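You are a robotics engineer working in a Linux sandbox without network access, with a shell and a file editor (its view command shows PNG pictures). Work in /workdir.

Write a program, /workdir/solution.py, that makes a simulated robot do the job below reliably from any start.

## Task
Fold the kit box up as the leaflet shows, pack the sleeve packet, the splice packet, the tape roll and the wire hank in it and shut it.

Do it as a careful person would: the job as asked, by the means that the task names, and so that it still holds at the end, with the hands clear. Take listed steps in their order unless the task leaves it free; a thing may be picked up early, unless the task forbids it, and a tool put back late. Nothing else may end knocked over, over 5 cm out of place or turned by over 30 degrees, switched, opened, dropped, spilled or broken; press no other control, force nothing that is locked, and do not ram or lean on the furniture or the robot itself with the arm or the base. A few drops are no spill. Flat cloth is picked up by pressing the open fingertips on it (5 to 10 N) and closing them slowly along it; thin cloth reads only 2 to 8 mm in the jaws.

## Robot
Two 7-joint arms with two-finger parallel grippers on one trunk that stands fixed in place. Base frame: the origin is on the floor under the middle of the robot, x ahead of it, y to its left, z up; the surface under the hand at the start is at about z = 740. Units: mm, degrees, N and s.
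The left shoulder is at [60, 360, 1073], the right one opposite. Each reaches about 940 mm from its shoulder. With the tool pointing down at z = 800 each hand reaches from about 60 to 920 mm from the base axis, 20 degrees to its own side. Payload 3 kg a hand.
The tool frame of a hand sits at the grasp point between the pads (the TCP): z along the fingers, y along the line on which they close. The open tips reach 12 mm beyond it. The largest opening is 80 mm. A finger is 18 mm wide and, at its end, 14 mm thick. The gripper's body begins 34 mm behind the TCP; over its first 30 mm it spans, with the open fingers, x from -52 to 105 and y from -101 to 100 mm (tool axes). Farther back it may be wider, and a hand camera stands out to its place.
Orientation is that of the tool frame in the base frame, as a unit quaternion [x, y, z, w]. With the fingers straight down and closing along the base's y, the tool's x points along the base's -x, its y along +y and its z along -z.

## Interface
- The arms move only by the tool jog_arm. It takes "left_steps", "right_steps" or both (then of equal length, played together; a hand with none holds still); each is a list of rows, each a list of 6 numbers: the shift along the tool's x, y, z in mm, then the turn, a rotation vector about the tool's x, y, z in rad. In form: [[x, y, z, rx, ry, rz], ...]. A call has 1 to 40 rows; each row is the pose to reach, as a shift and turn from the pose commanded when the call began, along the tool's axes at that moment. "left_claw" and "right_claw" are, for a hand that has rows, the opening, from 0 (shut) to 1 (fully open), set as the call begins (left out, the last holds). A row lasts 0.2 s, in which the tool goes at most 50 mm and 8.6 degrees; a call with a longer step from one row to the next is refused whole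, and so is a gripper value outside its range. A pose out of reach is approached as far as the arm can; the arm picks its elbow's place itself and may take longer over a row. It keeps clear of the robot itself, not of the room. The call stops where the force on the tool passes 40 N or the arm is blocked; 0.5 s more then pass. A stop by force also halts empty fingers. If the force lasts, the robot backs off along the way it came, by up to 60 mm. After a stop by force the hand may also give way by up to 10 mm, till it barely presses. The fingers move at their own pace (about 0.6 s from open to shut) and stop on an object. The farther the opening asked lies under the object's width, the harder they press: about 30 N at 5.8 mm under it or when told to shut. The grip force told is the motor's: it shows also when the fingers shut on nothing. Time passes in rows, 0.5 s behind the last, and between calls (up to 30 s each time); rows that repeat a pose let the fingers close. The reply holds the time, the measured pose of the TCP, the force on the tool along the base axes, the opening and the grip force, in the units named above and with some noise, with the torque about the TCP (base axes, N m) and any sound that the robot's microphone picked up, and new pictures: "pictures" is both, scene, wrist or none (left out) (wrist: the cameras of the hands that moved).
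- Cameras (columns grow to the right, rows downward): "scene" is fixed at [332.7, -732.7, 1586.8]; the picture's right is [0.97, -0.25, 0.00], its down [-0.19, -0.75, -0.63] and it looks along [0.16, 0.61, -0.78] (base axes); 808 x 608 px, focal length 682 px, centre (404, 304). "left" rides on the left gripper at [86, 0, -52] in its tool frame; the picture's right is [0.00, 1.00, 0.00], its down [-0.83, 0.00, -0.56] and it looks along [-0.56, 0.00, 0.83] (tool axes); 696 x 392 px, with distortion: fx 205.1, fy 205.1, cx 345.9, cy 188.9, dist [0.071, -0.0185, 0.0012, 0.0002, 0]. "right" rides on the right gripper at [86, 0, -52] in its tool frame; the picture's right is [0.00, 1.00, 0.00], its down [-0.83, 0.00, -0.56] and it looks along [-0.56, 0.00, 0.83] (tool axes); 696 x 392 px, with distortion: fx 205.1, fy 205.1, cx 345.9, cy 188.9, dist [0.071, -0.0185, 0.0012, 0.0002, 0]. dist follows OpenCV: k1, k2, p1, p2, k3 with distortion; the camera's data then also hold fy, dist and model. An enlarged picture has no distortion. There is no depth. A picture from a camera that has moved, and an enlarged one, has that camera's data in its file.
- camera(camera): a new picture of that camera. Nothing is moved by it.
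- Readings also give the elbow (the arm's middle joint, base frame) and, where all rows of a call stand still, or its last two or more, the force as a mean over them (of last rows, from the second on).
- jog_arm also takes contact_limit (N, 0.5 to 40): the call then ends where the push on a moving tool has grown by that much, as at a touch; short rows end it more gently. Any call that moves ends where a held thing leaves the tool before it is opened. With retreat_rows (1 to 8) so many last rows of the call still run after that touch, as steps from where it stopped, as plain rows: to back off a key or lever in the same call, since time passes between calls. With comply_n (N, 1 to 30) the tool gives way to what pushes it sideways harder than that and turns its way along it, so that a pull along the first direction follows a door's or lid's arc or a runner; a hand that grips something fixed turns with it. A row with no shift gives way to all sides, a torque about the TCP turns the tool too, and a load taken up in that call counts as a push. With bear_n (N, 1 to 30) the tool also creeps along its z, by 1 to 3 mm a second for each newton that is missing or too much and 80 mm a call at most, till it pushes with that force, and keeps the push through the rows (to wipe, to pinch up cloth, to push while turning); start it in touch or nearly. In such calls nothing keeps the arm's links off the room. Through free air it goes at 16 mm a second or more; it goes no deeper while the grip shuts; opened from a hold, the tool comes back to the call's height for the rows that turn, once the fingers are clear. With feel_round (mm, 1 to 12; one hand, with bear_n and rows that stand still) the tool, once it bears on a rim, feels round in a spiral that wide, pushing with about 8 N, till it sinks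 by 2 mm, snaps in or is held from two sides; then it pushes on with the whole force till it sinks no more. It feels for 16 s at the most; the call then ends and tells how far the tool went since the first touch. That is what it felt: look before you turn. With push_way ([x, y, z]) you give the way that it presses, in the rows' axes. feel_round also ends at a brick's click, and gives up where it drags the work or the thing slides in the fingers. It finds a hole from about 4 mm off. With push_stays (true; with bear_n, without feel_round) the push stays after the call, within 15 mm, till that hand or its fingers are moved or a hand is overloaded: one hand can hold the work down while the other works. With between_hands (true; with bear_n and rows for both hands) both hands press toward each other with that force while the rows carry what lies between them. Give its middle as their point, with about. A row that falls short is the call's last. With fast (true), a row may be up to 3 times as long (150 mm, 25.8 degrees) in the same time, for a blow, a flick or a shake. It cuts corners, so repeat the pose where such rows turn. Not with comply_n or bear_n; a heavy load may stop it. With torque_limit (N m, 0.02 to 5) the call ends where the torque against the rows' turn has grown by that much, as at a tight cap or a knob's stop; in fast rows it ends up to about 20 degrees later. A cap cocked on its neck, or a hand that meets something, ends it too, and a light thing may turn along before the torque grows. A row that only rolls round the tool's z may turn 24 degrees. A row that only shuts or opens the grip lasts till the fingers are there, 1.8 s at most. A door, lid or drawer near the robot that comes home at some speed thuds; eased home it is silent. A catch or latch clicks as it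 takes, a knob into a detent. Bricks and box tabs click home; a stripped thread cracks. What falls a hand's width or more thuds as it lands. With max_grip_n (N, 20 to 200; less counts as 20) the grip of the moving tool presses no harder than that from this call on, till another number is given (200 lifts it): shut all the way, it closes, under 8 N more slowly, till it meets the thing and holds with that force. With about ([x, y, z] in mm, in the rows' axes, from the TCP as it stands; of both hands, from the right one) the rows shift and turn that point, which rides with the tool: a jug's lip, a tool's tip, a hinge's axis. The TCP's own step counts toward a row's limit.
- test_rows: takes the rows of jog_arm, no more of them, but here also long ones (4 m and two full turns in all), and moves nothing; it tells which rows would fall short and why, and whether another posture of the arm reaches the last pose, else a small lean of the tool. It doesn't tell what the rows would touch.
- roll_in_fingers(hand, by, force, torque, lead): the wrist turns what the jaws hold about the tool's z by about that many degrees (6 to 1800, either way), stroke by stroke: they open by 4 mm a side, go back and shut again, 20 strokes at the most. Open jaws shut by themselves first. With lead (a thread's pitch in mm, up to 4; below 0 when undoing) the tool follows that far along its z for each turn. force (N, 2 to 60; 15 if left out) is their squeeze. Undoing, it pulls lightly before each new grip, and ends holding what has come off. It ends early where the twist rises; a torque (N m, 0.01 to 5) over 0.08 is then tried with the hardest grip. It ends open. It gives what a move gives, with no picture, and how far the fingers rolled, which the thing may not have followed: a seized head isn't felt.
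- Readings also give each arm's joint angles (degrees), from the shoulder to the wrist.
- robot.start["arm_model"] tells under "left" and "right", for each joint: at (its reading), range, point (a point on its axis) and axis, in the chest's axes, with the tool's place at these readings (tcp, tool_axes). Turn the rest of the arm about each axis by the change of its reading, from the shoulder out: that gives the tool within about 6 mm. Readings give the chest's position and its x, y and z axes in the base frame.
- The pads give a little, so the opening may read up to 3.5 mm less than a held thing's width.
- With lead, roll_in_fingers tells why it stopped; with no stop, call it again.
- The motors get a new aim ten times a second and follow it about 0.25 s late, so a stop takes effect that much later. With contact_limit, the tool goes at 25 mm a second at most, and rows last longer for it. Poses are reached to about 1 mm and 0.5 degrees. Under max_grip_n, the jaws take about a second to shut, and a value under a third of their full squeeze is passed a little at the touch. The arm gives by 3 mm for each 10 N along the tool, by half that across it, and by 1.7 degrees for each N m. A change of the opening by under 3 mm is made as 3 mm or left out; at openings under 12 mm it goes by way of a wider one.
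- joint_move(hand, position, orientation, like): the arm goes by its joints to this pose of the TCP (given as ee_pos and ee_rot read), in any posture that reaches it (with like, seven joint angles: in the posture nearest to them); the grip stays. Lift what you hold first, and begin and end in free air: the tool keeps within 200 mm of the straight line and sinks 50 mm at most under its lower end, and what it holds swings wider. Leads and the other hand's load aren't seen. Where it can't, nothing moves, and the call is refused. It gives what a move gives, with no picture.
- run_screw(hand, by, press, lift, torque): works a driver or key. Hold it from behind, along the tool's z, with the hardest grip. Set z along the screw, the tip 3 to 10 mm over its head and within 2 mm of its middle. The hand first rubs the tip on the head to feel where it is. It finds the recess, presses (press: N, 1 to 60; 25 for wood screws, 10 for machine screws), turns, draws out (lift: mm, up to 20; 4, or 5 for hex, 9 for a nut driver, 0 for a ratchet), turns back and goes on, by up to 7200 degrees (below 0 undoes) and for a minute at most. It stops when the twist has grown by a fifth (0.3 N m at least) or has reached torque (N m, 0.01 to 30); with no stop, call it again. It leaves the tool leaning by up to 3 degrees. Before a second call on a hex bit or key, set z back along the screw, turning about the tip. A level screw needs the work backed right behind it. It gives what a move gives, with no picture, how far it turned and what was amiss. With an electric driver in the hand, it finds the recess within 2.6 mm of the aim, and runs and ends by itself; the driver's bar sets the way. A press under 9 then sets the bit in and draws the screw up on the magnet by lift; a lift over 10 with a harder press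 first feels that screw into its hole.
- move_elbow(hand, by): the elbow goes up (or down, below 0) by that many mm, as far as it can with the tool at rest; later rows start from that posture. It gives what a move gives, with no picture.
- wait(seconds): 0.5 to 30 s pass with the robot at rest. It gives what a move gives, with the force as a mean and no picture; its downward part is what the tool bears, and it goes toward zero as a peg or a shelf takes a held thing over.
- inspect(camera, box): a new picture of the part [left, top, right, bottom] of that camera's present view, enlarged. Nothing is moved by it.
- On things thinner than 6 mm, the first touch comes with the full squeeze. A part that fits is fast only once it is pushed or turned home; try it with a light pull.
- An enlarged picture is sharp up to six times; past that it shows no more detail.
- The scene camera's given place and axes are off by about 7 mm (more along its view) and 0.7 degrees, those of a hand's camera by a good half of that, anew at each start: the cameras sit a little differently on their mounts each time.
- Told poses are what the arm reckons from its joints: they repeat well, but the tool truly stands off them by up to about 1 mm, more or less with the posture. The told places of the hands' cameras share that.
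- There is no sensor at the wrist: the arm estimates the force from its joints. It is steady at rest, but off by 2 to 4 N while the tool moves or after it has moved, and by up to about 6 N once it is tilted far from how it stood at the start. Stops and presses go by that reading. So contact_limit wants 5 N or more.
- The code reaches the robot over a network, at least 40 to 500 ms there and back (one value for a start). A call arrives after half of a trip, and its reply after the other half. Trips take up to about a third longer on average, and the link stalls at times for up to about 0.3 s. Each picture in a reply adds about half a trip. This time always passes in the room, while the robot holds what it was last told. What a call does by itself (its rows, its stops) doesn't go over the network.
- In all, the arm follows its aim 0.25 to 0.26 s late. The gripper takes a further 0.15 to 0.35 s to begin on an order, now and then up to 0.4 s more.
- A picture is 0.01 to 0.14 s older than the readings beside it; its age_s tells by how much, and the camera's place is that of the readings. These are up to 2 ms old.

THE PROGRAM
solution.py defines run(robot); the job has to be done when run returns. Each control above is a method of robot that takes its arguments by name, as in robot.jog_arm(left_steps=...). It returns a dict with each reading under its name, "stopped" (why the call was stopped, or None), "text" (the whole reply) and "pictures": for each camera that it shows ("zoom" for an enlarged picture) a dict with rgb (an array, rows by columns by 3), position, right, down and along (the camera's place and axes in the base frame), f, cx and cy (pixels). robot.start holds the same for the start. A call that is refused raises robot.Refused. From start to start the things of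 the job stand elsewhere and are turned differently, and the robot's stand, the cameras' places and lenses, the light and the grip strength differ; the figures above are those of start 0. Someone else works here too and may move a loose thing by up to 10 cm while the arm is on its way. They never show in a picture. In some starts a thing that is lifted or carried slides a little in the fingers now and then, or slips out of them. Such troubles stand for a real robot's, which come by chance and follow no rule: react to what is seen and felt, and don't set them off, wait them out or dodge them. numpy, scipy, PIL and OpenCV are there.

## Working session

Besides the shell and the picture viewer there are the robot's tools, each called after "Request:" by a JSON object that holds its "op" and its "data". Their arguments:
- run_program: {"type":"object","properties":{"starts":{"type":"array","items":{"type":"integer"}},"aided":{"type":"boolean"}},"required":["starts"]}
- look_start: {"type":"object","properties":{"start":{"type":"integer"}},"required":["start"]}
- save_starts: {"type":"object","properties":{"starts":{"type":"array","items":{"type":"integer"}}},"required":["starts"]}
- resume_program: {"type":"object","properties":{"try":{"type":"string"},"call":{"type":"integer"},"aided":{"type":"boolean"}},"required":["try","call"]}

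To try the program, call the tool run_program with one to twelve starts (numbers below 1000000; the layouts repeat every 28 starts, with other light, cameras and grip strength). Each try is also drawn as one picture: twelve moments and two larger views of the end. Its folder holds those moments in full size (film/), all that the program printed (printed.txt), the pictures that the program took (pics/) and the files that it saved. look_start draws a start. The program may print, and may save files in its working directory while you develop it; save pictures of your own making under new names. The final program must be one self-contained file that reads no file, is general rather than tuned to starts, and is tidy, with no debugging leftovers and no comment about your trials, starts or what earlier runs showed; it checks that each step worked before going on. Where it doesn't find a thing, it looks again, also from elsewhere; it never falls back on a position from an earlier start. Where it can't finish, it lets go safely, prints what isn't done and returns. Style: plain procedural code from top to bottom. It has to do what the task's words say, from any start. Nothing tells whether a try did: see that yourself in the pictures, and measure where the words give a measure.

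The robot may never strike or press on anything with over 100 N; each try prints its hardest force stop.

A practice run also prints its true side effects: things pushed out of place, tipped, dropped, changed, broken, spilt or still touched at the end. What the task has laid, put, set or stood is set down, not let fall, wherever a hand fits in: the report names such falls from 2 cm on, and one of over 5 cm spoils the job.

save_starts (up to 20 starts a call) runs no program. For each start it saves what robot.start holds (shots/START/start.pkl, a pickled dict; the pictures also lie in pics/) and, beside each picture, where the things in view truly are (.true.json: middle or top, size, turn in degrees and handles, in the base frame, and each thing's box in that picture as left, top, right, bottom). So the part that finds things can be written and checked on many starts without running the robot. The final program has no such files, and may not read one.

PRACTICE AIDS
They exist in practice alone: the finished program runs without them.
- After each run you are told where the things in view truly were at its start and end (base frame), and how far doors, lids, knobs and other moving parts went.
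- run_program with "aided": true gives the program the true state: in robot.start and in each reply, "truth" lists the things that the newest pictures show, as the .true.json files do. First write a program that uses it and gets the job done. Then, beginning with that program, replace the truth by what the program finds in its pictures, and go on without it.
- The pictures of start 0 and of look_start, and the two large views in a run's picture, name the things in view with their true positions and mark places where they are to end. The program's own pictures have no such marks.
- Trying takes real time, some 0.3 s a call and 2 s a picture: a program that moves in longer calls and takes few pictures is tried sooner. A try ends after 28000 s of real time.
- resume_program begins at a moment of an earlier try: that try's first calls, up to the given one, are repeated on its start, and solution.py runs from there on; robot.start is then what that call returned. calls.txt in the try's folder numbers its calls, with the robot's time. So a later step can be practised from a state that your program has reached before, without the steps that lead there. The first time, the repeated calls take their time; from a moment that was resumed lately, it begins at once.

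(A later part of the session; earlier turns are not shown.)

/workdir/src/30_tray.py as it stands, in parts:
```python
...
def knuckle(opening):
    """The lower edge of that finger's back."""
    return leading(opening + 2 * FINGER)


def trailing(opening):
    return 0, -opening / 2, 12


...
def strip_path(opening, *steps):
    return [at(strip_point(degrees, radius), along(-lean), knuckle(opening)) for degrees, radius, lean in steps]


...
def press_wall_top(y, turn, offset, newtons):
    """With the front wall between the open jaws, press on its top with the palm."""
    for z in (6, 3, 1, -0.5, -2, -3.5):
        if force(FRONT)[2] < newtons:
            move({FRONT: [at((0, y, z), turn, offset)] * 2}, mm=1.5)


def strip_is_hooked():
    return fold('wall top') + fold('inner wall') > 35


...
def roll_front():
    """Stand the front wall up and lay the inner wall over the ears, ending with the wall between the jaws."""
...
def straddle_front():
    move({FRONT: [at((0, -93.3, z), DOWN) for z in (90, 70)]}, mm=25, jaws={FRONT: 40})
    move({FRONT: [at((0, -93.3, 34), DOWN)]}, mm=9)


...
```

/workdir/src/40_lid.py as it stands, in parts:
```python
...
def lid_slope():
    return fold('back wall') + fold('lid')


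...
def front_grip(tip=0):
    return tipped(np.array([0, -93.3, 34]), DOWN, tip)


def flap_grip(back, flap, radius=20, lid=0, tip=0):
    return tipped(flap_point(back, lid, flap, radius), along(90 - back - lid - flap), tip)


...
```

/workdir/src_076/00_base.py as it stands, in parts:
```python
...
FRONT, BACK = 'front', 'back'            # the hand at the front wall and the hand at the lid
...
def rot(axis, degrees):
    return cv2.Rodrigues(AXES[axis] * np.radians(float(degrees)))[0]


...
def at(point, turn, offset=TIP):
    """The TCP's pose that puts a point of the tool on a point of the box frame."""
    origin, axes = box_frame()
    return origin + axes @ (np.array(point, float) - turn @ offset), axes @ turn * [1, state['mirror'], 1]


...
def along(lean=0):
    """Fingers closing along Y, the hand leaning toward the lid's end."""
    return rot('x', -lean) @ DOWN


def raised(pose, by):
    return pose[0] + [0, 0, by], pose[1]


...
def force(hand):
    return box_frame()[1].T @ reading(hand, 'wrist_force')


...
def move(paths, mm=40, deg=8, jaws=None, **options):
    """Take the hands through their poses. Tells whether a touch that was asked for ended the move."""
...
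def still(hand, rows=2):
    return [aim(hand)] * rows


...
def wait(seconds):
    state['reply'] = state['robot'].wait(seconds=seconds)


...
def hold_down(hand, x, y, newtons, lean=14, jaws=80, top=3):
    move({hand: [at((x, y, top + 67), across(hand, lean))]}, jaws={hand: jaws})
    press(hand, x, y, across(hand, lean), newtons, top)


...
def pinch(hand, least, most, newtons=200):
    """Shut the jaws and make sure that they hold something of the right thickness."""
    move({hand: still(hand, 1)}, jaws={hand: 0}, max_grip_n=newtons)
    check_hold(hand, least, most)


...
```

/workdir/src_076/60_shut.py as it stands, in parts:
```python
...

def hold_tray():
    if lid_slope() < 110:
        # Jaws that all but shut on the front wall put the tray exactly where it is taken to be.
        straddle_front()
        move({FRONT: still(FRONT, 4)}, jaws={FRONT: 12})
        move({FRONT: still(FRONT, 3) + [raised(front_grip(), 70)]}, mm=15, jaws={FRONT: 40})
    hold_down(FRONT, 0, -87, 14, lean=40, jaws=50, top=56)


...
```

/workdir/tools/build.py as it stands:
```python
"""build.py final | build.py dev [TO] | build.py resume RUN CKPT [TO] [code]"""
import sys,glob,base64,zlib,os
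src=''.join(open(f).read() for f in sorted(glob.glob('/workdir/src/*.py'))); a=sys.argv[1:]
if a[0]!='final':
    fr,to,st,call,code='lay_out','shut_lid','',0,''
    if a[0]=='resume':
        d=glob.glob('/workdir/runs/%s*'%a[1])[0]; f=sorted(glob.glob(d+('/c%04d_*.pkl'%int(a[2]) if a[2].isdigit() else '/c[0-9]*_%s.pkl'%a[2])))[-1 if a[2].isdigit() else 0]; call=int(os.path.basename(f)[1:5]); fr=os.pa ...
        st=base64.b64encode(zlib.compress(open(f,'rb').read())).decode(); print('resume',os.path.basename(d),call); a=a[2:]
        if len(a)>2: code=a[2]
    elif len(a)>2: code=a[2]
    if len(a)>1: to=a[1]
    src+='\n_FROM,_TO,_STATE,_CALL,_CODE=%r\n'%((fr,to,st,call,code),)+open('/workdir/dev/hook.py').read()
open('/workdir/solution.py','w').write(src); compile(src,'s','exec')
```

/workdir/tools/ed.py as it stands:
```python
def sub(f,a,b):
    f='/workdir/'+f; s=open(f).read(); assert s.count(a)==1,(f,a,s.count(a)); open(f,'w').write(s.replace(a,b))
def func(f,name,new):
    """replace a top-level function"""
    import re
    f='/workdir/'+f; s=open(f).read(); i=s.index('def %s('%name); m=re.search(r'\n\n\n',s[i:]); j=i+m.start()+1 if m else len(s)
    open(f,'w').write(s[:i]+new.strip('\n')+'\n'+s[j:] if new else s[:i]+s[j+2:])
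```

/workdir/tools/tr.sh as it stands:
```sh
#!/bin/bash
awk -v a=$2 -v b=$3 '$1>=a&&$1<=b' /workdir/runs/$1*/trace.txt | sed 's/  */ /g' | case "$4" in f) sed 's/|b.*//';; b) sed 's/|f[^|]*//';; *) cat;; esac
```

```bash
cd /workdir && cd tools && python - <<'E'
from ed import *
f='src/30_tray.py'
func(f,'roll_front','''def roll_front():
    """Stand the front wall up and lay the inner wall over the ears, ending with the wall between the jaws."""
    def behind(opening, *steps):
        return {FRONT: [at((0, y, z), along(-lean), trailing(opening)) for y, z, lean in steps]}

    if strip_is_hooked():
        move(behind(50, (-210, 130, 30)), jaws={FRONT: 50})
        move(behind(50, (-210, 45, 30), (-165, 40, 42), (-145, 38, 45), (-122, 42, 42)), mm=8, deg=1.5)
    else:
        move({FRONT: strip_path(50, (40, 180, 0), (20, 140, 8))}, mm=25, jaws={FRONT: 50})
        move({FRONT: strip_path(50, (8, 130, 8), (8, 113, 8), (14, 106, 15), (25, 100, 26), (38, 98, 33), (50, 98, 35), (60, 98, 35),
                                (70, 98, 30), (80, 98, 25), (90, 97, 20))}, mm=8, deg=1.5)
        move({FRONT: [at(rot('x', -degrees) @ [0, -1.5, radius] + [0, -96.6, 54.5], along(-lean), knuckle(50))
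                      for degrees, radius, lean in ((22, 45, 15), (45, 46, 10), (60, 48, 12), (75, 52, 15))]}, mm=6, deg=1.5)
    # Pushed past upright, the front wall levers the ears in under the inner wall; drawing back frees them.
    move(behind(50, (-112, 47, 35), (-100, 50, 25)), mm=4, deg=1.5)
    move(behind(50, (-98.5, 47.5, 18), (-108, 47, 20)), mm=3, deg=1.5)
    for opening, *step in ((46, -106, 45, 14), (43, -104, 43, 8), (43, -101, 38, 4), (37, -99, 27, 4), (33, -98.6, 18, 0)):
        move(behind(opening, step, step), mm=2.5, deg=2, jaws={FRONT: opening})
        if force(FRONT)[2] > 20:
            raise RuntimeError('the inner wall is caught on the ears')
    # Unless the wall's top is creased flat, it would spring up and draw the tabs out again.
    press_wall_top(-100, along(6), trailing(33), 28)
    wait(6)
    move(behind(33, (-99, 17, 0)), mm=4, deg=2)
''')
E
cd .. && sed -n '/^def roll_front/,/^def squeeze/p' src/30_tray.py | tail -8; python tools/build.py resume 076_start169 250 lock_front
```

```text
            raise RuntimeError('the inner wall is caught on the ears')
    # Unless the wall's top is creased flat, it would spring up and draw the tabs out again.
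    press_wall_top(-100, along(6), trailing(33), 28)
    wait(6)
    move(behind(33, (-99, 17, 0)), mm=4, deg=2)


def squeeze_front():
resume 076_start169 250
```

Request:
{"op": "resume_program", "data": {"try": "076_start169", "call": 250, "aided": true}}

```text
start 169: the program ran to its end; ended at 551 s after 49 calls; force stops 0; side effects: wj box front is still touched; wj box inner is still touched; picture: runs/080_start169/film.png
truly, at the start (base frame, mm): kit box middle [559.0, 43.0, 741.0], turned 174.0 degrees; sleeve packet middle [747.0, -366.0, 750.0], turned 81.0 degrees; kit box inside top [559.0, 41.0, 743.0], turned 174.0 degrees; splice packet middle [531.0, -458.0, 750.0], turned -159.0 degrees; tape roll middle [604.0, 347.0, 749.0], turned -108.0 degrees; wire hank middle [592.0, 471.0, 750.0], turned 151.0 degrees; kit box lid middle [533.0, -197.0, 741.0], turned to 0.0 degrees (shut 90.0, open 0.0); kit box lid flap middle [521.0, -310.0, 741.0], turned to 0.0 degrees (shut 90.0, open 0.0); kit box right lid wing middle [426.0, -189.0, 741.0], turned to 0.0 degrees (shut 90.0, open 0.0); kit box left lid wing middle [640.0, -212.0, 741.0], turned to 0.0 degrees (shut 90.0, open 0.0); kit box inner wall middle [579.0, 224.0, 741.0], turned to -0.0 degrees (shut 90.0, open 0.0); kit box back wall middle [546.0, -80.0, 741.0], turned to -0.0 degrees (shut 90.0, open 0.0); kit box wall top middle [575.0, 195.0, 741.0], turned to -0.0 degrees (shut 90.0, open 0.0); kit box front wall middle [572.0, 165.0, 741.0], turned to -0.0 degrees (shut 90.0, open 0.0); kit box left front ear middle [690.0, 152.0, 741.0], turned to -0.0 degrees (shut 90.0, open 0.0); kit box right back ear middle [429.0, -66.0, 741.0], turned to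 0.0 degrees (shut 90.0, open 0.0)
truly, at the end (base frame, mm): kit box middle [541.0, 81.0, 742.0], turned 179.0 degrees; sleeve packet middle [747.0, -366.0, 750.0], turned 81.0 degrees; kit box inside top [541.0, 80.0, 743.0], turned 179.0 degrees; splice packet middle [531.0, -458.0, 750.0], turned -159.0 degrees; tape roll middle [670.0, 366.0, 749.0], turned -106.0 degrees; wire hank middle [592.0, 471.0, 750.0], turned 151.0 degrees; kit box wall top middle [544.0, 175.0, 794.0], turned to 91.1 degrees (shut 90.0, open 0.0); kit box inner wall middle [544.0, 171.0, 768.0], turned to 89.4 degrees (shut 90.0, open 0.0); kit box front wall middle [544.0, 178.0, 768.0], turned to 89.5 degrees (shut 90.0, open 0.0); kit box right front ear middle [481.0, 176.0, 768.0], turned to 89.6 degrees (shut 90.0, open 0.0); kit box left front ear middle [606.0, 173.0, 768.0], turned to 89.6 degrees (shut 90.0, open 0.0); kit box right side middle [450.0, 84.0, 768.0], turned to 89.4 degrees (shut 90.0, open 0.0); kit box left side middle [633.0, 79.0, 768.0], turned to 89.4 degrees (shut 90.0, open 0.0); kit box lid middle [535.0, -160.0, 742.0], turned to 0.1 degrees (shut 90.0, open 0.0); kit box back wall middle [538.0, -42.0, 742.0], turned to -0.1 degrees (shut 90.0, open 0.0); kit box right back ear middle [477.0, -11.0, 768.0], turned to 89.0 degrees (shut 90.0, open 0.0)
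truly, parts that move: kit box lid turns from 90 (shut) to 0 (open) degrees: 0 at the start, 0 to 1.2 on the way, 0.1 at the end; kit box lid flap turns from 90 (shut) to 0 (open) degrees: 0 at the start, 0 to 0 on the way, 0 at the end; kit box right lid wing turns from 90 (shut) to 0 (open) degrees: 0 at the start, 0 to 1.3 on the way, 1.3 at the end; kit box left lid wing turns from 90 (shut) to 0 (open) degrees: 0 at the start, 0 to 1.3 on the way, 1.3 at the end; kit box inner wall turns from 90 (shut) to 0 (open) degrees: -0 at the start, -0 to 108.5 on the way, 89.4 at the end; kit box back wall turns from 90 (shut) to 0 (open) degrees: -0 at the start, -1.4 to 1.1 on the way, -0.1 at the end; kit box wall top turns from 90 (shut) to 0 (open) degrees: -0 at the start, -0 to 95.5 on the way, 91.1 at the end; kit box front wall turns from 90 (shut) to 0 (open) degrees: -0 at the start, -0 to 93.2 on the way, 89.5 at the end
```

```bash
cd /workdir; python tools/sm.py 080;  bash tools/tr.sh 080_start169 259 276 f | cut -c1-130 | grep -v "press d\|hold_down\|look"
```

```text
080_start169 rf:Ls=90 Rs=88 Lf=90 Rf=90 Lb=86 Rb=90 F=88 T=79 I=71; <276 STOP row 2 (left hand): the held thing left the tool; th>; <284 SOUND heard: click, click>; st:F=90 T=91 I=88; gt:w9.6 I=89; #299
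259 479 roll_front Lf=114 Rf=116 F=93 T=61 I=11 B=-0 d[2 1 -0] |f [0.5 -85.6 60.0] F[0 -3 3] w49.7 
260 484 roll_front Lf=101 Rf=101 F=92 T=53 I=15 d[2 1 -0] |f [0.4 -79.1 62.0] F[1 -6 2] w49.7 
261 486 roll_front Lf=92 Rf=92 F=85 T=58 I=28 d[2 1 -0] |f [0.6 -83.7 57.2] F[-1 3 5] w50.4 
262 487 roll_front Lf=91 I=40 d[2 1 -0] |f [0.9 -83.0 52.5] F[-1 2 7] w46.8 
263 489 roll_front T=55 I=53 d[2 1 -0] |f [0.7 -81.7 48.5] F[-1 0 6] w43.2 
264 490 roll_front Rs=86 Lf=94 Rf=94 F=90 T=60 I=56 d[2 1 -0] |f [0.7 -78.5 41.3] F[0 1 4] w43.0 
265 492 roll_front Ls=86 I=72 d[2 1 -0] |f [1.0 -79.9 29.8] F[0 0 6] w37.4 
266 494 roll_front Lf=92 Rf=92 T=62 I=86 d[2 1 -0] |f [0.9 -82.7 20.2] F[1 -1 5] w31.9 
267 497 press_wall_top Ls=88 T=67 I=88 d[2 1 -0] |f [1.2 -84.4 11.3] F[-7 -5 19] w31.9 
268 498 press_wall_top T=73 I=82 d[2 1 -0] |f [1.4 -84.3 10.5] F[-6 -6 25] w32.4 
269 499 press_wall_top T=78 I=77 d[2 1 -0] |f [1.2 -84.0 10.0] F[-7 -6 27] w32.9 
270 501 press_wall_top Ls=89 Lf=90 Rf=90 T=91 I=69 d[2 1 -0] |f [1.5 -84.9 8.7] F[-7 -8 27] w33.1 
271 502 press_wall_top d[2 1 -0] |f [1.6 -84.5 8.7] F[-10 -8 32] w33.1 
272 508 roll_front T=96 I=63 d[2 1 -0] |f [1.7 -84.5 8.3] F[-9 -8 30] w33.1 
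273 510 roll_front Rs=88 Rf=90 F=88 T=79 I=71 d[2 1 -0] |f [-0.1 -82.3 17.3] F[0 0 0] w33.4 
274 512 fold_front Lf=89 d[2 -0 -0] |f [-0.0 -82.1 17.2] F[-1 0 0] w33.4 
275 513 squeeze_front T=81 I=78 d[3 -0 -0] |f [0.9 -85.4 16.0] F[0 1 2] w25.4 
276 514 squeeze_front T=74 I=92 d[3 1 -0] |f [0.9 -89.0 16.2] F[1 0 0] w19.9 
```

```bash
cd /workdir; head -40 runs/076_start195/log.txt | cut -c1-170; bash tools/tr.sh 076_start195 10 22 b | cut -c1-120
```

```text
  6    5 find_thing  tape roll [700 427 162] err[0 -4 0] d[2 -1 -0]
  6    5 find_thing  splice packet [778 -474 123] err[-6 5 -1] d[2 -1 -0]
  6    5 find_thing  sleeve packet [647 -535 172] err[-1 8 0] d[2 -1 -0]
  6    5 find_thing  wire hank [547 410 14] err[2 -4 2] d[2 -1 -0]
  6    5 survey [658 -96 5] edge 450.0 ends [-685 565] leaf [820 10 3] d[2 -1 -0]
  6    5 choose_grasp wire hank left [547 410 14] [0, 0, 0, 0, 0, 0] d[2 -1 -0]
  9   12 find_thing  wire hank [546 405 16] err[3 1 0] d[2 -1 -0]
 14   20 pick wire hank  d[2 -1 -0]
 14   20 choose_grasp wire hank left [543 448 0] 0 [0, 0, 0, 0, 0, 0] d[2 -1 -0]
 14   20 choose_grasp wire hank left [557 462 0] 0 [0, 0, 0, 0, 0, 0] d[2 -1 -0]
 15   22   STOP row 5 (left hand): the held thing left the tool; th
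 16   22   FAIL put_aside left wire hank [605 -80 0] RuntimeError('the wire hank has slipped out of the jaws') d[2 -1 -0] |f [-130.3 -353.6 320.1] F[1 -1 -2] w79.9 |b [-5
 19   29 let_go  d[2 -1 -0]
 22   32 find_thing  tape roll [698 425 30] err[2 -2 0] d[2 -1 -0]
 22   32 find_thing  splice packet [773 -478 121] err[-1 9 1] d[2 -1 -0]
 22   32 find_thing  sleeve packet [643 -535 172] err[3 8 0] d[2 -1 -0]
 22   32 find_thing  wire hank [545 456 183] err[4 0 -1] d[2 -1 -0]
 29   47 carry_blank [605 -80 0]  d[20 -5 1]
 32   50 find_thing  tape roll [697 425 105] err[3 -2 0] d[20 -5 1]
 32   50 find_thing  splice packet [773 -477 122] err[-1 8 0] d[20 -5 1]
 32   50 find_thing  sleeve packet [643 -535 172] err[3 8 0] d[20 -5 1]
 32   50 find_thing  wire hank [545 456 3] err[4 0 -1] d[20 -5 1]
 40   66 carry_blank [605 -80 0]  d[5 -1 0]
 43   69 find_thing  tape roll [698 425 125] err[2 -2 0] d[5 -1 0]
 43   69 find_thing  splice packet [774 -478 121] err[-2 9 1] d[5 -1 0]
 43   69 find_thing  sleeve packet [643 -535 171] err[3 8 1] d[5 -1 0]
 43   69 find_thing  wire hank [545 456 183] err[4 0 -1] d[5 -1 0]
 52   78 calibrate [609.1, -82.0, -0.2] [-0.4, 1.0, 3.5, -0.2, -0.0, -0.1, -0.1] [-1.9, 4.0, 8.1, 0.5, 0.3, 0.3, -0.2] n784 d[1 1 0]
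 52   78 lay_out  d[1 1 0]
 72  112 lever -1 0  Ls=7 Rs=1 d[1 3 0]
 75  114 look  side-1:6 n312 0.1% Lw=1 d[1 1 -0]
 94  145 lever 1 0  Ls=17 Rs=6 Rw=1 d[1 0 1]
 97  146 look  side+1:5 n252 0.1% d[1 1 0]
120  177 lift_side -1 0  Ls=45 d[4 1 0]
123  179 look  side-1:46 n309 0.2% d[1 0 -0]
143  210 lift_side 1 0  Rs=45 d[1 0 -0]
146  212 look  side+1:47 n298 0.2% d[2 1 0]
158  244 bend_side 1 0  Rs=82 Rf=-1 Rb=-1 d[1 -0 0]
161  246 look  side+1:82 n311 0.2% d[1 0 0]
173  279 bend_side -1 0  Ls=83 d[3 0 0]
10 13 look_closely d[2 -1 -0] |b [-65.1 514.3 84.2] F[-2 1 0] w79.9
11 15 take d[2 -1 -0] |b [-67.1 509.9 36.6] F[0 0 2] w74.0
12 17 take d[2 -1 -0] |b [-66.8 509.0 9.2] F[0 0 0] w74.0
13 19 take d[2 -1 -0] |b [-66.8 509.0 9.1] F[0 0 0] w39.6
14 20 take d[2 -1 -0] |b [-66.8 509.3 38.3] F[-1 -1 -1] w39.6
15 22 travel d[2 -1 -0] |b [-58.4 558.9 38.9] F[1 0 2] w21.8
16 22 travel d[2 -1 -0] |b [-58.2 559.0 39.0] F[0 1 1] w0.0
17 24 let_go d[2 -1 -0] |b [-58.3 558.9 39.0] F[0 1 1] w0.0
18 26 free_hand d[2 -1 -0] |b [-58.3 558.9 39.0] F[0 1 1] w0.0
19 29 free_hand d[2 -1 -0] |b [-55.5 588.3 138.1] F[-1 -1 0] w20.0
20 32 look_around d[2 -1 -0] |b [-83.3 335.3 300.0] F[0 0 0] w79.9
```

```bash
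cd /workdir && cd tools && python - <<'E'
from ed import *
f='src/30_tray.py'
sub(f,"for z in (6, 3, 1, -0.5, -2, -3.5):","for z in (6, 3, 1, -0.5, -2, -3, -4, -5):")
sub(f,"press_wall_top(-100, along(6), trailing(33), 28)","press_wall_top(-100, along(6), trailing(33), 29.5)")
f='src/60_shut.py'
func(f,'hold_tray','''def centre_tray():
    """Jaws that all but shut on the front wall put the tray exactly where it is taken to be."""
    if lid_slope() < 110:
        straddle_front()
        move({FRONT: still(FRONT, 4)}, jaws={FRONT: 12})
        move({FRONT: still(FRONT, 3) + [raised(front_grip(), 70)]}, mm=15, jaws={FRONT: 40})


def hold_tray():
    hold_down(FRONT, 0, -87, 14, lean=40, jaws=50, top=56)
''')
sub(f,"""    hold_tray()
    move({BACK: [flap_grip(slope, 58, 24)]}, mm=15)
    pinch(BACK, 0.8, 6)
""","""    centre_tray()
    move({BACK: [flap_grip(slope, 58, 24)]}, mm=15)
    pinch(BACK, 0.8, 6)
    hold_tray()
""")
sub(f,"""    hold_tray()
    move({BACK: [start]}, mm=15)""","""    centre_tray()
    hold_tray()
    move({BACK: [start]}, mm=15)""")
sub(f,"""    hold_tray()
    move({BACK: [fork""","""    centre_tray()
    hold_tray()
    move({BACK: [fork""")
E
cd .. && grep -n "centre_tray\|hold_tray" src/*.py; python tools/build.py dev
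```

```text
src/60_shut.py:5:def centre_tray():
src/60_shut.py:13:def hold_tray():
src/60_shut.py:27:    centre_tray()
src/60_shut.py:30:    hold_tray()
src/60_shut.py:48:    centre_tray()
src/60_shut.py:49:    hold_tray()
src/60_shut.py:71:    centre_tray()
src/60_shut.py:72:    hold_tray()
```

Request:
{"op": "run_program", "data": {"starts": [168,173,180,170,171,172], "aided": true}}

```text
start 168: the program ran to its end; ended at 1196 s after 572 calls; force stops 0; side effects: none; picture: runs/081_start168/film.png
truly, at the start (base frame, mm): kit box middle [554.0, 7.0, 741.0], turned 12.0 degrees; sleeve packet middle [474.0, -281.0, 750.0], turned 118.0 degrees; kit box inside top [554.0, 9.0, 743.0], turned 12.0 degrees; tape roll middle [427.0, 431.0, 749.0], turned 97.0 degrees; wire hank middle [442.0, 550.0, 750.0], turned -9.0 degrees; kit box inner wall middle [591.0, -171.0, 741.0], turned to -0.0 degrees (shut 90.0, open 0.0); kit box wall top middle [585.0, -143.0, 741.0], turned to -0.0 degrees (shut 90.0, open 0.0); kit box front wall middle [579.0, -113.0, 741.0], turned to -0.0 degrees (shut 90.0, open 0.0); kit box right front ear middle [694.0, -89.0, 741.0], turned to -0.0 degrees (shut 90.0, open 0.0); kit box left front ear middle [463.0, -136.0, 741.0], turned to -0.0 degrees (shut 90.0, open 0.0); kit box lid middle [506.0, 244.0, 741.0], turned to 0.0 degrees (shut 90.0, open 0.0); leaflet middle [842.0, -48.0, 873.0], turned -82.0 degrees; kit box back wall middle [529.0, 128.0, 741.0], turned to -0.0 degrees (shut 90.0, open 0.0); kit box right lid wing middle [611.0, 269.0, 741.0], turned to 0.0 degrees (shut 90.0, open 0.0); kit box left lid wing middle [399.0, 226.0, 741.0], turned to 0.0 degrees (shut 90.0, open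 0.0); kit box lid flap middle [483.0, 355.0, 741.0], turned to 0.0 degrees (shut 90.0, open 0.0)
truly, at the end (base frame, mm): kit box middle [538.0, -76.0, 741.0], turned 1.0 degrees; kit box wall top middle [540.0, -170.0, 794.0], turned to 90.9 degrees (shut 90.0, open 0.0); kit box front wall middle [540.0, -173.0, 768.0], turned to 89.5 degrees (shut 90.0, open 0.0); kit box inner wall middle [540.0, -166.0, 768.0], turned to 88.3 degrees (shut 90.0, open 0.0); kit box lid flap middle [540.0, -161.0, 768.0], turned to 86.0 degrees (shut 90.0, open 0.0); kit box back wall middle [536.0, 22.0, 768.0], turned to 87.7 degrees (shut 90.0, open 0.0); kit box lid middle [538.0, -69.0, 792.0], turned to 93.8 degrees (shut 90.0, open 0.0); kit box left back ear middle [474.0, 16.0, 768.0], turned to 89.5 degrees (shut 90.0, open 0.0); kit box right lid wing middle [625.0, -70.0, 771.0], turned to 88.9 degrees (shut 90.0, open 0.0); kit box left lid wing middle [450.0, -74.0, 771.0], turned to 88.4 degrees (shut 90.0, open 0.0); kit box right side middle [630.0, -74.0, 768.0], turned to 89.5 degrees (shut 90.0, open 0.0); kit box left side middle [446.0, -78.0, 768.0], turned to 89.5 degrees (shut 90.0, open 0.0); leaflet middle [842.0, -48.0, 873.0], turned -82.0 degrees
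truly, parts that move: kit box inner wall turns from 90 (shut) to 0 (open) degrees: -0 at the start, -0 to 107.7 on the way, 88.3 at the end; kit box wall top turns from 90 (shut) to 0 (open) degrees: -0 at the start, -0.1 to 96.7 on the way, 90.9 at the end; kit box front wall turns from 90 (shut) to 0 (open) degrees: -0 at the start, -4 to 92.3 on the way, 89.5 at the end; kit box right front ear turns from 90 (shut) to 0 (open) degrees: -0 at the start, -3.9 to 148.7 on the way, 89.6 at the end; kit box left front ear turns from 90 (shut) to 0 (open) degrees: -0 at the start, -12.5 to 149.5 on the way, 89.6 at the end; kit box lid turns from 90 (shut) to 0 (open) degrees: 0 at the start, -2.4 to 93.8 on the way, 93.8 at the end; kit box back wall turns from 90 (shut) to 0 (open) degrees: -0 at the start, -1 to 90 on the way, 87.7 at the end; kit box right lid wing turns from 90 (shut) to 0 (open) degrees: 0 at the start, 0 to 153.8 on the way, 88.9 at the end
The kit box is folded, packed and shut.

start 173: the program ran to its end; ended at 1276 s after 570 calls; force stops 0; side effects: none; picture: runs/081_start173/film.png
truly, at the start (base frame, mm): kit box middle [563.0, -153.0, 741.0], turned 3.0 degrees; sleeve packet middle [869.0, -411.0, 750.0], turned -21.0 degrees; kit box inside top [563.0, -151.0, 743.0], turned 3.0 degrees; splice packet middle [721.0, -552.0, 750.0], turned 56.0 degrees; tape roll middle [724.0, 360.0, 749.0], turned -77.0 degrees; wire hank middle [831.0, 208.0, 750.0], turned -71.0 degrees; kit box left front ear middle [452.0, -282.0, 741.0], turned to -0.0 degrees (shut 90.0, open 0.0); kit box front wall middle [570.0, -276.0, 741.0], turned to -0.0 degrees (shut 90.0, open 0.0); kit box wall top middle [571.0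, -306.0, 741.0], turned to -0.0 degrees (shut 90.0, open 0.0); kit box inner wall middle [573.0, -335.0, 741.0], turned to -0.0 degrees (shut 90.0, open 0.0); kit box left side middle [445.0, -160.0, 741.0], turned to 0.0 degrees (shut 90.0, open 0.0); kit box lid flap middle [543.0, 201.0, 741.0], turned to 0.0 degrees (shut 90.0, open 0.0); kit box lid middle [549.0, 88.0, 741.0], turned to 0.0 degrees (shut 90.0, open 0.0); kit box left lid wing middle [441.0, 85.0, 741.0], turned to 0.0 degrees (shut 90.0, open 0.0); kit box right front ear middle [687.0, -269.0, 741.0], turned to -0.0 degrees (shut 90.0, open 0.0); kit box right lid wing middle [657.0, 97.0, 741.0], turned to 0.0 degrees (shut 90.0, open 0.0)
truly, at the end (base frame, mm): kit box wall top middle [552.0, -166.0, 795.0], turned to 90.2 degrees (shut 90.0, open 0.0); kit box front wall middle [552.0, -169.0, 768.0], turned to 89.5 degrees (shut 90.0, open 0.0); kit box lid flap middle [552.0, -157.0, 770.0], turned to 86.8 degrees (shut 90.0, open 0.0); kit box inner wall middle [552.0, -162.0, 768.0], turned to 89.0 degrees (shut 90.0, open 0.0); kit box back wall middle [551.0, 26.0, 768.0], turned to 87.6 degrees (shut 90.0, open 0.0); kit box lid middle [551.0, -65.0, 793.0], turned to 93.0 degrees (shut 90.0, open 0.0); kit box left lid wing middle [464.0, -69.0, 773.0], turned to 88.9 degrees (shut 90.0, open 0.0); kit box right lid wing middle [639.0, -68.0, 773.0], turned to 89.1 degrees (shut 90.0, open 0.0); kit box left side middle [460.0, -72.0, 768.0], turned to 89.4 degrees (shut 90.0, open 0.0); kit box right side middle [643.0, -72.0, 768.0], turned to 89.4 degrees (shut 90.0, open 0.0); leaflet middle [875.0, -105.0, 873.0], turned -98.0 degrees
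truly, parts that move: kit box left front ear turns from 90 (shut) to 0 (open) degrees: -0 at the start, -10.1 to 149.8 on the way, 89.6 at the end; kit box front wall turns from 90 (shut) to 0 (open) degrees: -0 at the start, -5.4 to 91.7 on the way, 89.5 at the end; kit box wall top turns from 90 (shut) to 0 (open) degrees: -0 at the start, -0.1 to 98 on the way, 90.2 at the end; kit box inner wall turns from 90 (shut) to 0 (open) degrees: -0 at the start, -0 to 109.3 on the way, 89 at the end; kit box left side turns from 90 (shut) to 0 (open) degrees: 0 at the start, 0 to 140.9 on the way, 89.4 at the end; kit box lid flap turns from 90 (shut) to 0 (open) degrees: 0 at the start, -16.3 to 100.4 on the way, 86.8 at the end; kit box lid turns from 90 (shut) to 0 (open) degrees: 0 at the start, -1.8 to 93 on the way, 93 at the end; kit box left lid wing turns from 90 (shut) to 0 (open) degrees: 0 at the start, 0 to 152.8 on the way, 88.9 at the end
The kit box is folded, packed and shut.

start 180: the program ran to its end; ended at 1203 s after 574 calls; force stops 0; side effects: none; picture: runs/081_start180/film.png
truly, at the start (base frame, mm): kit box middle [505.0, 121.0, 741.0], turned 161.0 degrees; sleeve packet middle [488.0, -335.0, 750.0], turned 68.0 degrees; kit box inside top [504.0, 119.0, 743.0], turned 161.0 degrees; splice packet middle [338.0, -391.0, 750.0], turned -161.0 degrees; tape roll middle [679.0, 385.0, 749.0], turned 2.0 degrees; wire hank middle [364.0, 383.0, 750.0], turned 33.0 degrees; kit box left lid wing middle [527.0, -146.0, 741.0], turned to 0.0 degrees (shut 90.0, open 0.0); kit box left back ear middle [577.0, -33.0, 741.0], turned to 0.0 degrees (shut 90.0, open 0.0); kit box inner wall middle [565.0, 294.0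, 741.0], turned to -0.0 degrees (shut 90.0, open 0.0); kit box lid middle [426.0, -107.0, 741.0], turned to 0.0 degrees (shut 90.0, open 0.0); kit box wall top middle [555.0, 266.0, 741.0], turned to -0.0 degrees (shut 90.0, open 0.0); kit box back wall middle [465.0, 4.0, 741.0], turned to -0.0 degrees (shut 90.0, open 0.0); kit box front wall middle [545.0, 237.0, 741.0], turned to -0.0 degrees (shut 90.0, open 0.0); kit box lid flap middle [389.0, -214.0, 741.0], turned to 0.0 degrees (shut 90.0, open 0.0); kit box right front ear middle [433.0, 275.0, 741.0], turned to -0.0 degrees (shut 90.0, open 0.0); kit box left front ear middle [657.0, 198.0, 741.0], turned to -0.0 degrees (shut 90.0, open 0.0)
truly, at the end (base frame, mm): kit box wall top middle [478.0, 199.0, 794.0], turned to 92.1 degrees (shut 90.0, open 0.0); kit box front wall middle [478.0, 202.0, 768.0], turned to 89.5 degrees (shut 90.0, open 0.0); kit box inner wall middle [478.0, 195.0, 768.0], turned to 87.1 degrees (shut 90.0, open 0.0); kit box lid flap middle [478.0, 190.0, 767.0], turned to 85.9 degrees (shut 90.0, open 0.0); kit box back wall middle [480.0, 8.0, 768.0], turned to 87.7 degrees (shut 90.0, open 0.0); kit box lid middle [479.0, 98.0, 792.0], turned to 93.9 degrees (shut 90.0, open 0.0); kit box right lid wing middle [391.0, 100.0, 771.0], turned to 88.0 degrees (shut 90.0, open 0.0); kit box right side middle [387.0, 104.0, 768.0], turned to 89.5 degrees (shut 90.0, open 0.0); kit box left lid wing middle [567.0, 102.0, 771.0], turned to 88.3 degrees (shut 90.0, open 0.0); kit box left side middle [571.0, 106.0, 768.0], turned to 89.5 degrees (shut 90.0, open 0.0); leaflet middle [772.0, 105.0, 873.0], turned -97.0 degrees
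truly, parts that move: kit box left lid wing turns from 90 (shut) to 0 (open) degrees: 0 at the start, -0.1 to 152.6 on the way, 88.3 at the end; kit box left back ear turns from 90 (shut) to 0 (open) degrees: 0 at the start, -5 to 147.6 on the way, 89.5 at the end; kit box inner wall turns from 90 (shut) to 0 (open) degrees: -0 at the start, -0 to 109.1 on the way, 87.1 at the end; kit box lid turns from 90 (shut) to 0 (open) degrees: 0 at the start, -2.1 to 93.9 on the way, 93.9 at the end; kit box wall top turns from 90 (shut) to 0 (open) degrees: -0 at the start, -0.1 to 96.7 on the way, 92.1 at the end; kit box back wall turns from 90 (shut) to 0 (open) degrees: -0 at the start, -1.1 to 90 on the way, 87.7 at the end; kit box front wall turns from 90 (shut) to 0 (open) degrees: -0 at the start, -1.7 to 92.2 on the way, 89.5 at the end; kit box lid flap turns from 90 (shut) to 0 (open) degrees: 0 at the start, -15.9 to 100.7 on the way, 85.9 at the end
The kit box is folded, packed and shut.

start 170: the program ran to its end; ended at 1178 s after 572 calls; force stops 0; side effects: none; picture: runs/081_start170/film.png
truly, at the start (base frame, mm): kit box middle [492.0, -59.0, 741.0], turned 17.0 degrees; sleeve packet middle [341.0, -433.0, 750.0], turned -43.0 degrees; kit box inside top [492.0, -57.0, 743.0], turned 17.0 degrees; splice packet middle [465.0, -353.0, 750.0], turned -142.0 degrees; tape roll middle [427.0, 401.0, 749.0], turned 16.0 degrees; wire hank middle [554.0, 435.0, 750.0], turned -95.0 degrees; kit box right lid wing middle [522.0, 207.0, 741.0], turned to 0.0 degrees (shut 90.0, open 0.0); kit box right back ear middle [568.0, 93.0, 741.0], turned to 0.0 degrees (shut 90.0, open 0.0); kit box lid middle [420.0, 171.0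, 741.0], turned to 0.0 degrees (shut 90.0, open 0.0); kit box back wall middle [455.0, 59.0, 741.0], turned to -0.0 degrees (shut 90.0, open 0.0); kit box lid flap middle [386.0, 279.0, 741.0], turned to 0.0 degrees (shut 90.0, open 0.0); kit box right side middle [605.0, -24.0, 741.0], turned to 0.0 degrees (shut 90.0, open 0.0); kit box wall top middle [538.0, -205.0, 741.0], turned to -0.0 degrees (shut 90.0, open 0.0); kit box inner wall middle [547.0, -233.0, 741.0], turned to -0.0 degrees (shut 90.0, open 0.0); kit box left lid wing middle [316.0, 142.0, 741.0], turned to 0.0 degrees (shut 90.0, open 0.0); kit box front wall middle [529.0, -177.0, 741.0], turned to -0.0 degrees (shut 90.0, open 0.0)
truly, at the end (base frame, mm): kit box wall top middle [486.0, -169.0, 795.0], turned to 90.5 degrees (shut 90.0, open 0.0); kit box front wall middle [486.0, -172.0, 768.0], turned to 89.5 degrees (shut 90.0, open 0.0); kit box inner wall middle [486.0, -165.0, 768.0], turned to 88.8 degrees (shut 90.0, open 0.0); kit box lid flap middle [486.0, -160.0, 768.0], turned to 86.1 degrees (shut 90.0, open 0.0); kit box back wall middle [483.0, 22.0, 768.0], turned to 87.7 degrees (shut 90.0, open 0.0); kit box lid middle [485.0, -68.0, 792.0], turned to 93.7 degrees (shut 90.0, open 0.0); kit box left lid wing middle [397.0, -72.0, 771.0], turned to 88.3 degrees (shut 90.0, open 0.0); kit box right lid wing middle [572.0, -70.0, 771.0], turned to 88.3 degrees (shut 90.0, open 0.0); kit box left side middle [393.0, -77.0, 768.0], turned to 89.5 degrees (shut 90.0, open 0.0); kit box right side middle [576.0, -74.0, 768.0], turned to 89.5 degrees (shut 90.0, open 0.0); leaflet middle [768.0, -84.0, 873.0], turned -80.0 degrees
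truly, parts that move: kit box right lid wing turns from 90 (shut) to 0 (open) degrees: 0 at the start, 0 to 151.8 on the way, 88.3 at the end; kit box right back ear turns from 90 (shut) to 0 (open) degrees: 0 at the start, -6.3 to 147.8 on the way, 89.5 at the end; kit box lid turns from 90 (shut) to 0 (open) degrees: 0 at the start, -2 to 93.7 on the way, 93.7 at the end; kit box back wall turns from 90 (shut) to 0 (open) degrees: -0 at the start, -2.2 to 89.9 on the way, 87.7 at the end; kit box lid flap turns from 90 (shut) to 0 (open) degrees: 0 at the start, -18.3 to 100.2 on the way, 86.1 at the end; kit box right side turns from 90 (shut) to 0 (open) degrees: 0 at the start, 0 to 138.7 on the way, 89.5 at the end; kit box wall top turns from 90 (shut) to 0 (open) degrees: -0 at the start, -0.2 to 97.1 on the way, 90.5 at the end; kit box inner wall turns from 90 (shut) to 0 (open) degrees: -0 at the start, -1.3 to 108.7 on the way, 88.8 at the end
The kit box is folded, packed and shut.

start 171: the program ran to its end; ended at 1202 s after 605 calls; force stops 0; side effects: none; picture: runs/081_start171/film.png
truly, at the start (base frame, mm): kit box middle [616.0, -90.0, 741.0], turned 37.0 degrees; sleeve packet middle [592.0, -416.0, 750.0], turned -115.0 degrees; kit box inside top [615.0, -89.0, 743.0], turned 37.0 degrees; splice packet middle [831.0, -449.0, 750.0], turned 72.0 degrees; tape roll middle [788.0, 247.0, 749.0], turned 158.0 degrees; wire hank middle [468.0, 340.0, 750.0], turned -121.0 degrees; kit box right lid wing middle [556.0, 171.0, 741.0], turned to 0.0 degrees (shut 90.0, open 0.0); kit box lid middle [472.0, 104.0, 741.0], turned to 0.0 degrees (shut 90.0, open 0.0); kit box left front ear middle [594.0, -259.0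, 741.0], turned to -0.0 degrees (shut 90.0, open 0.0); kit box lid flap middle [404.0, 195.0, 741.0], turned to 0.0 degrees (shut 90.0, open 0.0); kit box right back ear middle [637.0, 79.0, 741.0], turned to 0.0 degrees (shut 90.0, open 0.0); kit box back wall middle [542.0, 9.0, 741.0], turned to 0.0 degrees (shut 90.0, open 0.0); kit box left side middle [521.0, -161.0, 741.0], turned to -0.0 degrees (shut 90.0, open 0.0); kit box left lid wing middle [383.0, 42.0, 741.0], turned to 0.0 degrees (shut 90.0, open 0.0); kit box front wall middle [689.0, -189.0, 741.0], turned to -0.0 degrees (shut 90.0, open 0.0); kit box wall top middle [707.0, -213.0, 741.0], turned to 0.0 degrees (shut 90.0, open 0.0)
truly, at the end (base frame, mm): kit box wall top middle [562.0, -172.0, 794.0], turned to 91.0 degrees (shut 90.0, open 0.0); kit box front wall middle [562.0, -176.0, 768.0], turned to 89.5 degrees (shut 90.0, open 0.0); kit box inner wall middle [562.0, -169.0, 768.0], turned to 88.2 degrees (shut 90.0, open 0.0); kit box back wall middle [557.0, 19.0, 768.0], turned to 87.7 degrees (shut 90.0, open 0.0); kit box lid middle [559.0, -72.0, 792.0], turned to 94.0 degrees (shut 90.0, open 0.0); kit box right lid wing middle [647.0, -73.0, 771.0], turned to 88.2 degrees (shut 90.0, open 0.0); kit box right side middle [651.0, -77.0, 768.0], turned to 89.5 degrees (shut 90.0, open 0.0); kit box left lid wing middle [472.0, -77.0, 771.0], turned to 88.4 degrees (shut 90.0, open 0.0); kit box left side middle [468.0, -81.0, 768.0], turned to 89.5 degrees (shut 90.0, open 0.0); leaflet middle [954.0, -149.0, 873.0], turned -84.0 degrees
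truly, parts that move: kit box right lid wing turns from 90 (shut) to 0 (open) degrees: 0 at the start, 0 to 152.1 on the way, 88.2 at the end; kit box lid turns from 90 (shut) to 0 (open) degrees: 0 at the start, -2.2 to 94 on the way, 94 at the end; kit box left front ear turns from 90 (shut) to 0 (open) degrees: -0 at the start, -11.2 to 152.2 on the way, 89.6 at the end; kit box lid flap turns from 90 (shut) to 0 (open) degrees: 0 at the start, -15.7 to 100.2 on the way, 85.8 at the end; kit box right back ear turns from 90 (shut) to 0 (open) degrees: 0 at the start, -3.8 to 147.8 on the way, 89.5 at the end; kit box back wall turns from 90 (shut) to 0 (open) degrees: 0 at the start, -0.8 to 89.6 on the way, 87.7 at the end; kit box left side turns from 90 (shut) to 0 (open) degrees: -0 at the start, -0 to 141.5 on the way, 89.5 at the end; kit box left lid wing turns from 90 (shut) to 0 (open) degrees: 0 at the start, 0 to 152.8 on the way, 88.4 at the end
The kit box is folded, packed and shut.

start 172: the program ran to its end; ended at 271 s after 175 calls; force stops 0; side effects: none; picture: runs/081_start172/film.png
truly, at the start (base frame, mm): kit box middle [537.0, -46.0, 741.0], turned 19.0 degrees; sleeve packet middle [556.0, -479.0, 750.0], turned 104.0 degrees; kit box inside top [537.0, -44.0, 743.0], turned 19.0 degrees; splice packet middle [719.0, -349.0, 750.0], turned 96.0 degrees; tape roll middle [688.0, 413.0, 749.0], turned 50.0 degrees; wire hank middle [717.0, 188.0, 750.0], turned 110.0 degrees; kit box right lid wing middle [559.0, 221.0, 741.0], turned to 0.0 degrees (shut 90.0, open 0.0); kit box right back ear middle [609.0, 109.0, 741.0], turned to 0.0 degrees (shut 90.0, open 0.0); kit box left front ear middle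 [466.0, -200.0, 741.0], turned to -0.0 degrees (shut 90.0, open 0.0); kit box inner wall middle [597.0, -218.0, 741.0], turned to 0.0 degrees (shut 90.0, open 0.0); kit box wall top middle [588.0, -191.0, 741.0], turned to -0.0 degrees (shut 90.0, open 0.0); kit box lid middle [458.0, 182.0, 741.0], turned to 0.0 degrees (shut 90.0, open 0.0); kit box front wall middle [578.0, -162.0, 741.0], turned to -0.0 degrees (shut 90.0, open 0.0); kit box back wall middle [497.0, 71.0, 741.0], turned to -0.0 degrees (shut 90.0, open 0.0); kit box lid flap middle [421.0, 289.0, 741.0], turned to 0.0 degrees (shut 90.0, open 0.0); kit box right side middle [649.0, -7.0, 741.0], turned to 0.0 degrees (shut 90.0, open 0.0)
truly, at the end (base frame, mm): kit box middle [578.0, -75.0, 742.0], turned 2.0 degrees; sleeve packet middle [556.0, -479.0, 750.0], turned 104.0 degrees; kit box inside top [578.0, -74.0, 743.0], turned 2.0 degrees; splice packet middle [719.0, -349.0, 750.0], turned 96.0 degrees; tape roll middle [688.0, 413.0, 749.0], turned 50.0 degrees; wire hank middle [793.0, 200.0, 750.0], turned -180.0 degrees; kit box wall top middle [584.0, -228.0, 742.0], turned to 0.1 degrees (shut 90.0, open 0.0); kit box lid middle [568.0, 166.0, 741.0], turned to 0.0 degrees (shut 90.0, open 0.0); kit box inner wall middle [585.0, -258.0, 742.0], turned to 0.0 degrees (shut 90.0, open 0.0); kit box front wall middle [583.0, -198.0, 742.0], turned to 0.0 degrees (shut 90.0, open 0.0); kit box back wall middle [573.0, 48.0, 741.0], turned to -0.0 degrees (shut 90.0, open 0.0); kit box left front ear middle [467.0, -202.0, 753.0], turned to -0.3 degrees (shut 90.0, open 0.0); kit box right lid wing middle [676.0, 174.0, 742.0], turned to 1.4 degrees (shut 90.0, open 0.0); kit box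 left lid wing middle [460.0, 165.0, 742.0], turned to 1.1 degrees (shut 90.0, open 0.0); kit box right front ear middle [700.0, -193.0, 745.0], turned to 0.0 degrees (shut 90.0, open 0.0); kit box lid flap middle [564.0, 279.0, 742.0], turned to 0.0 degrees (shut 90.0, open 0.0)
truly, parts that move: kit box right lid wing turns from 90 (shut) to 0 (open) degrees: 0 at the start, 0 to 2.3 on the way, 1.4 at the end; kit box right back ear turns from 90 (shut) to 0 (open) degrees: 0 at the start, 0 to 0.8 on the way, 0.8 at the end; kit box left front ear turns from 90 (shut) to 0 (open) degrees: -0 at the start, -0.3 to 0.1 on the way, -0.3 at the end; kit box inner wall turns from 90 (shut) to 0 (open) degrees: 0 at the start, 0 to 0 on the way, 0 at the end; kit box wall top turns from 90 (shut) to 0 (open) degrees: -0 at the start, -0 to 0.2 on the way, 0.1 at the end; kit box lid turns from 90 (shut) to 0 (open) degrees: 0 at the start, 0 to 0.7 on the way, 0 at the end; kit box front wall turns from 90 (shut) to 0 (open) degrees: -0 at the start, -0 to 1.1 on the way, 0 at the end; kit box back wall turns from 90 (shut) to 0 (open) degrees: -0 at the start, -0 to 8.6 on the way, -0 at the end
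Stopped, as one side does not stay folded. Not done: raising the side walls, turning the ears in, locking the front wall, folding the back wall, the wings and the flap, packing the things, shutting the lid.
```

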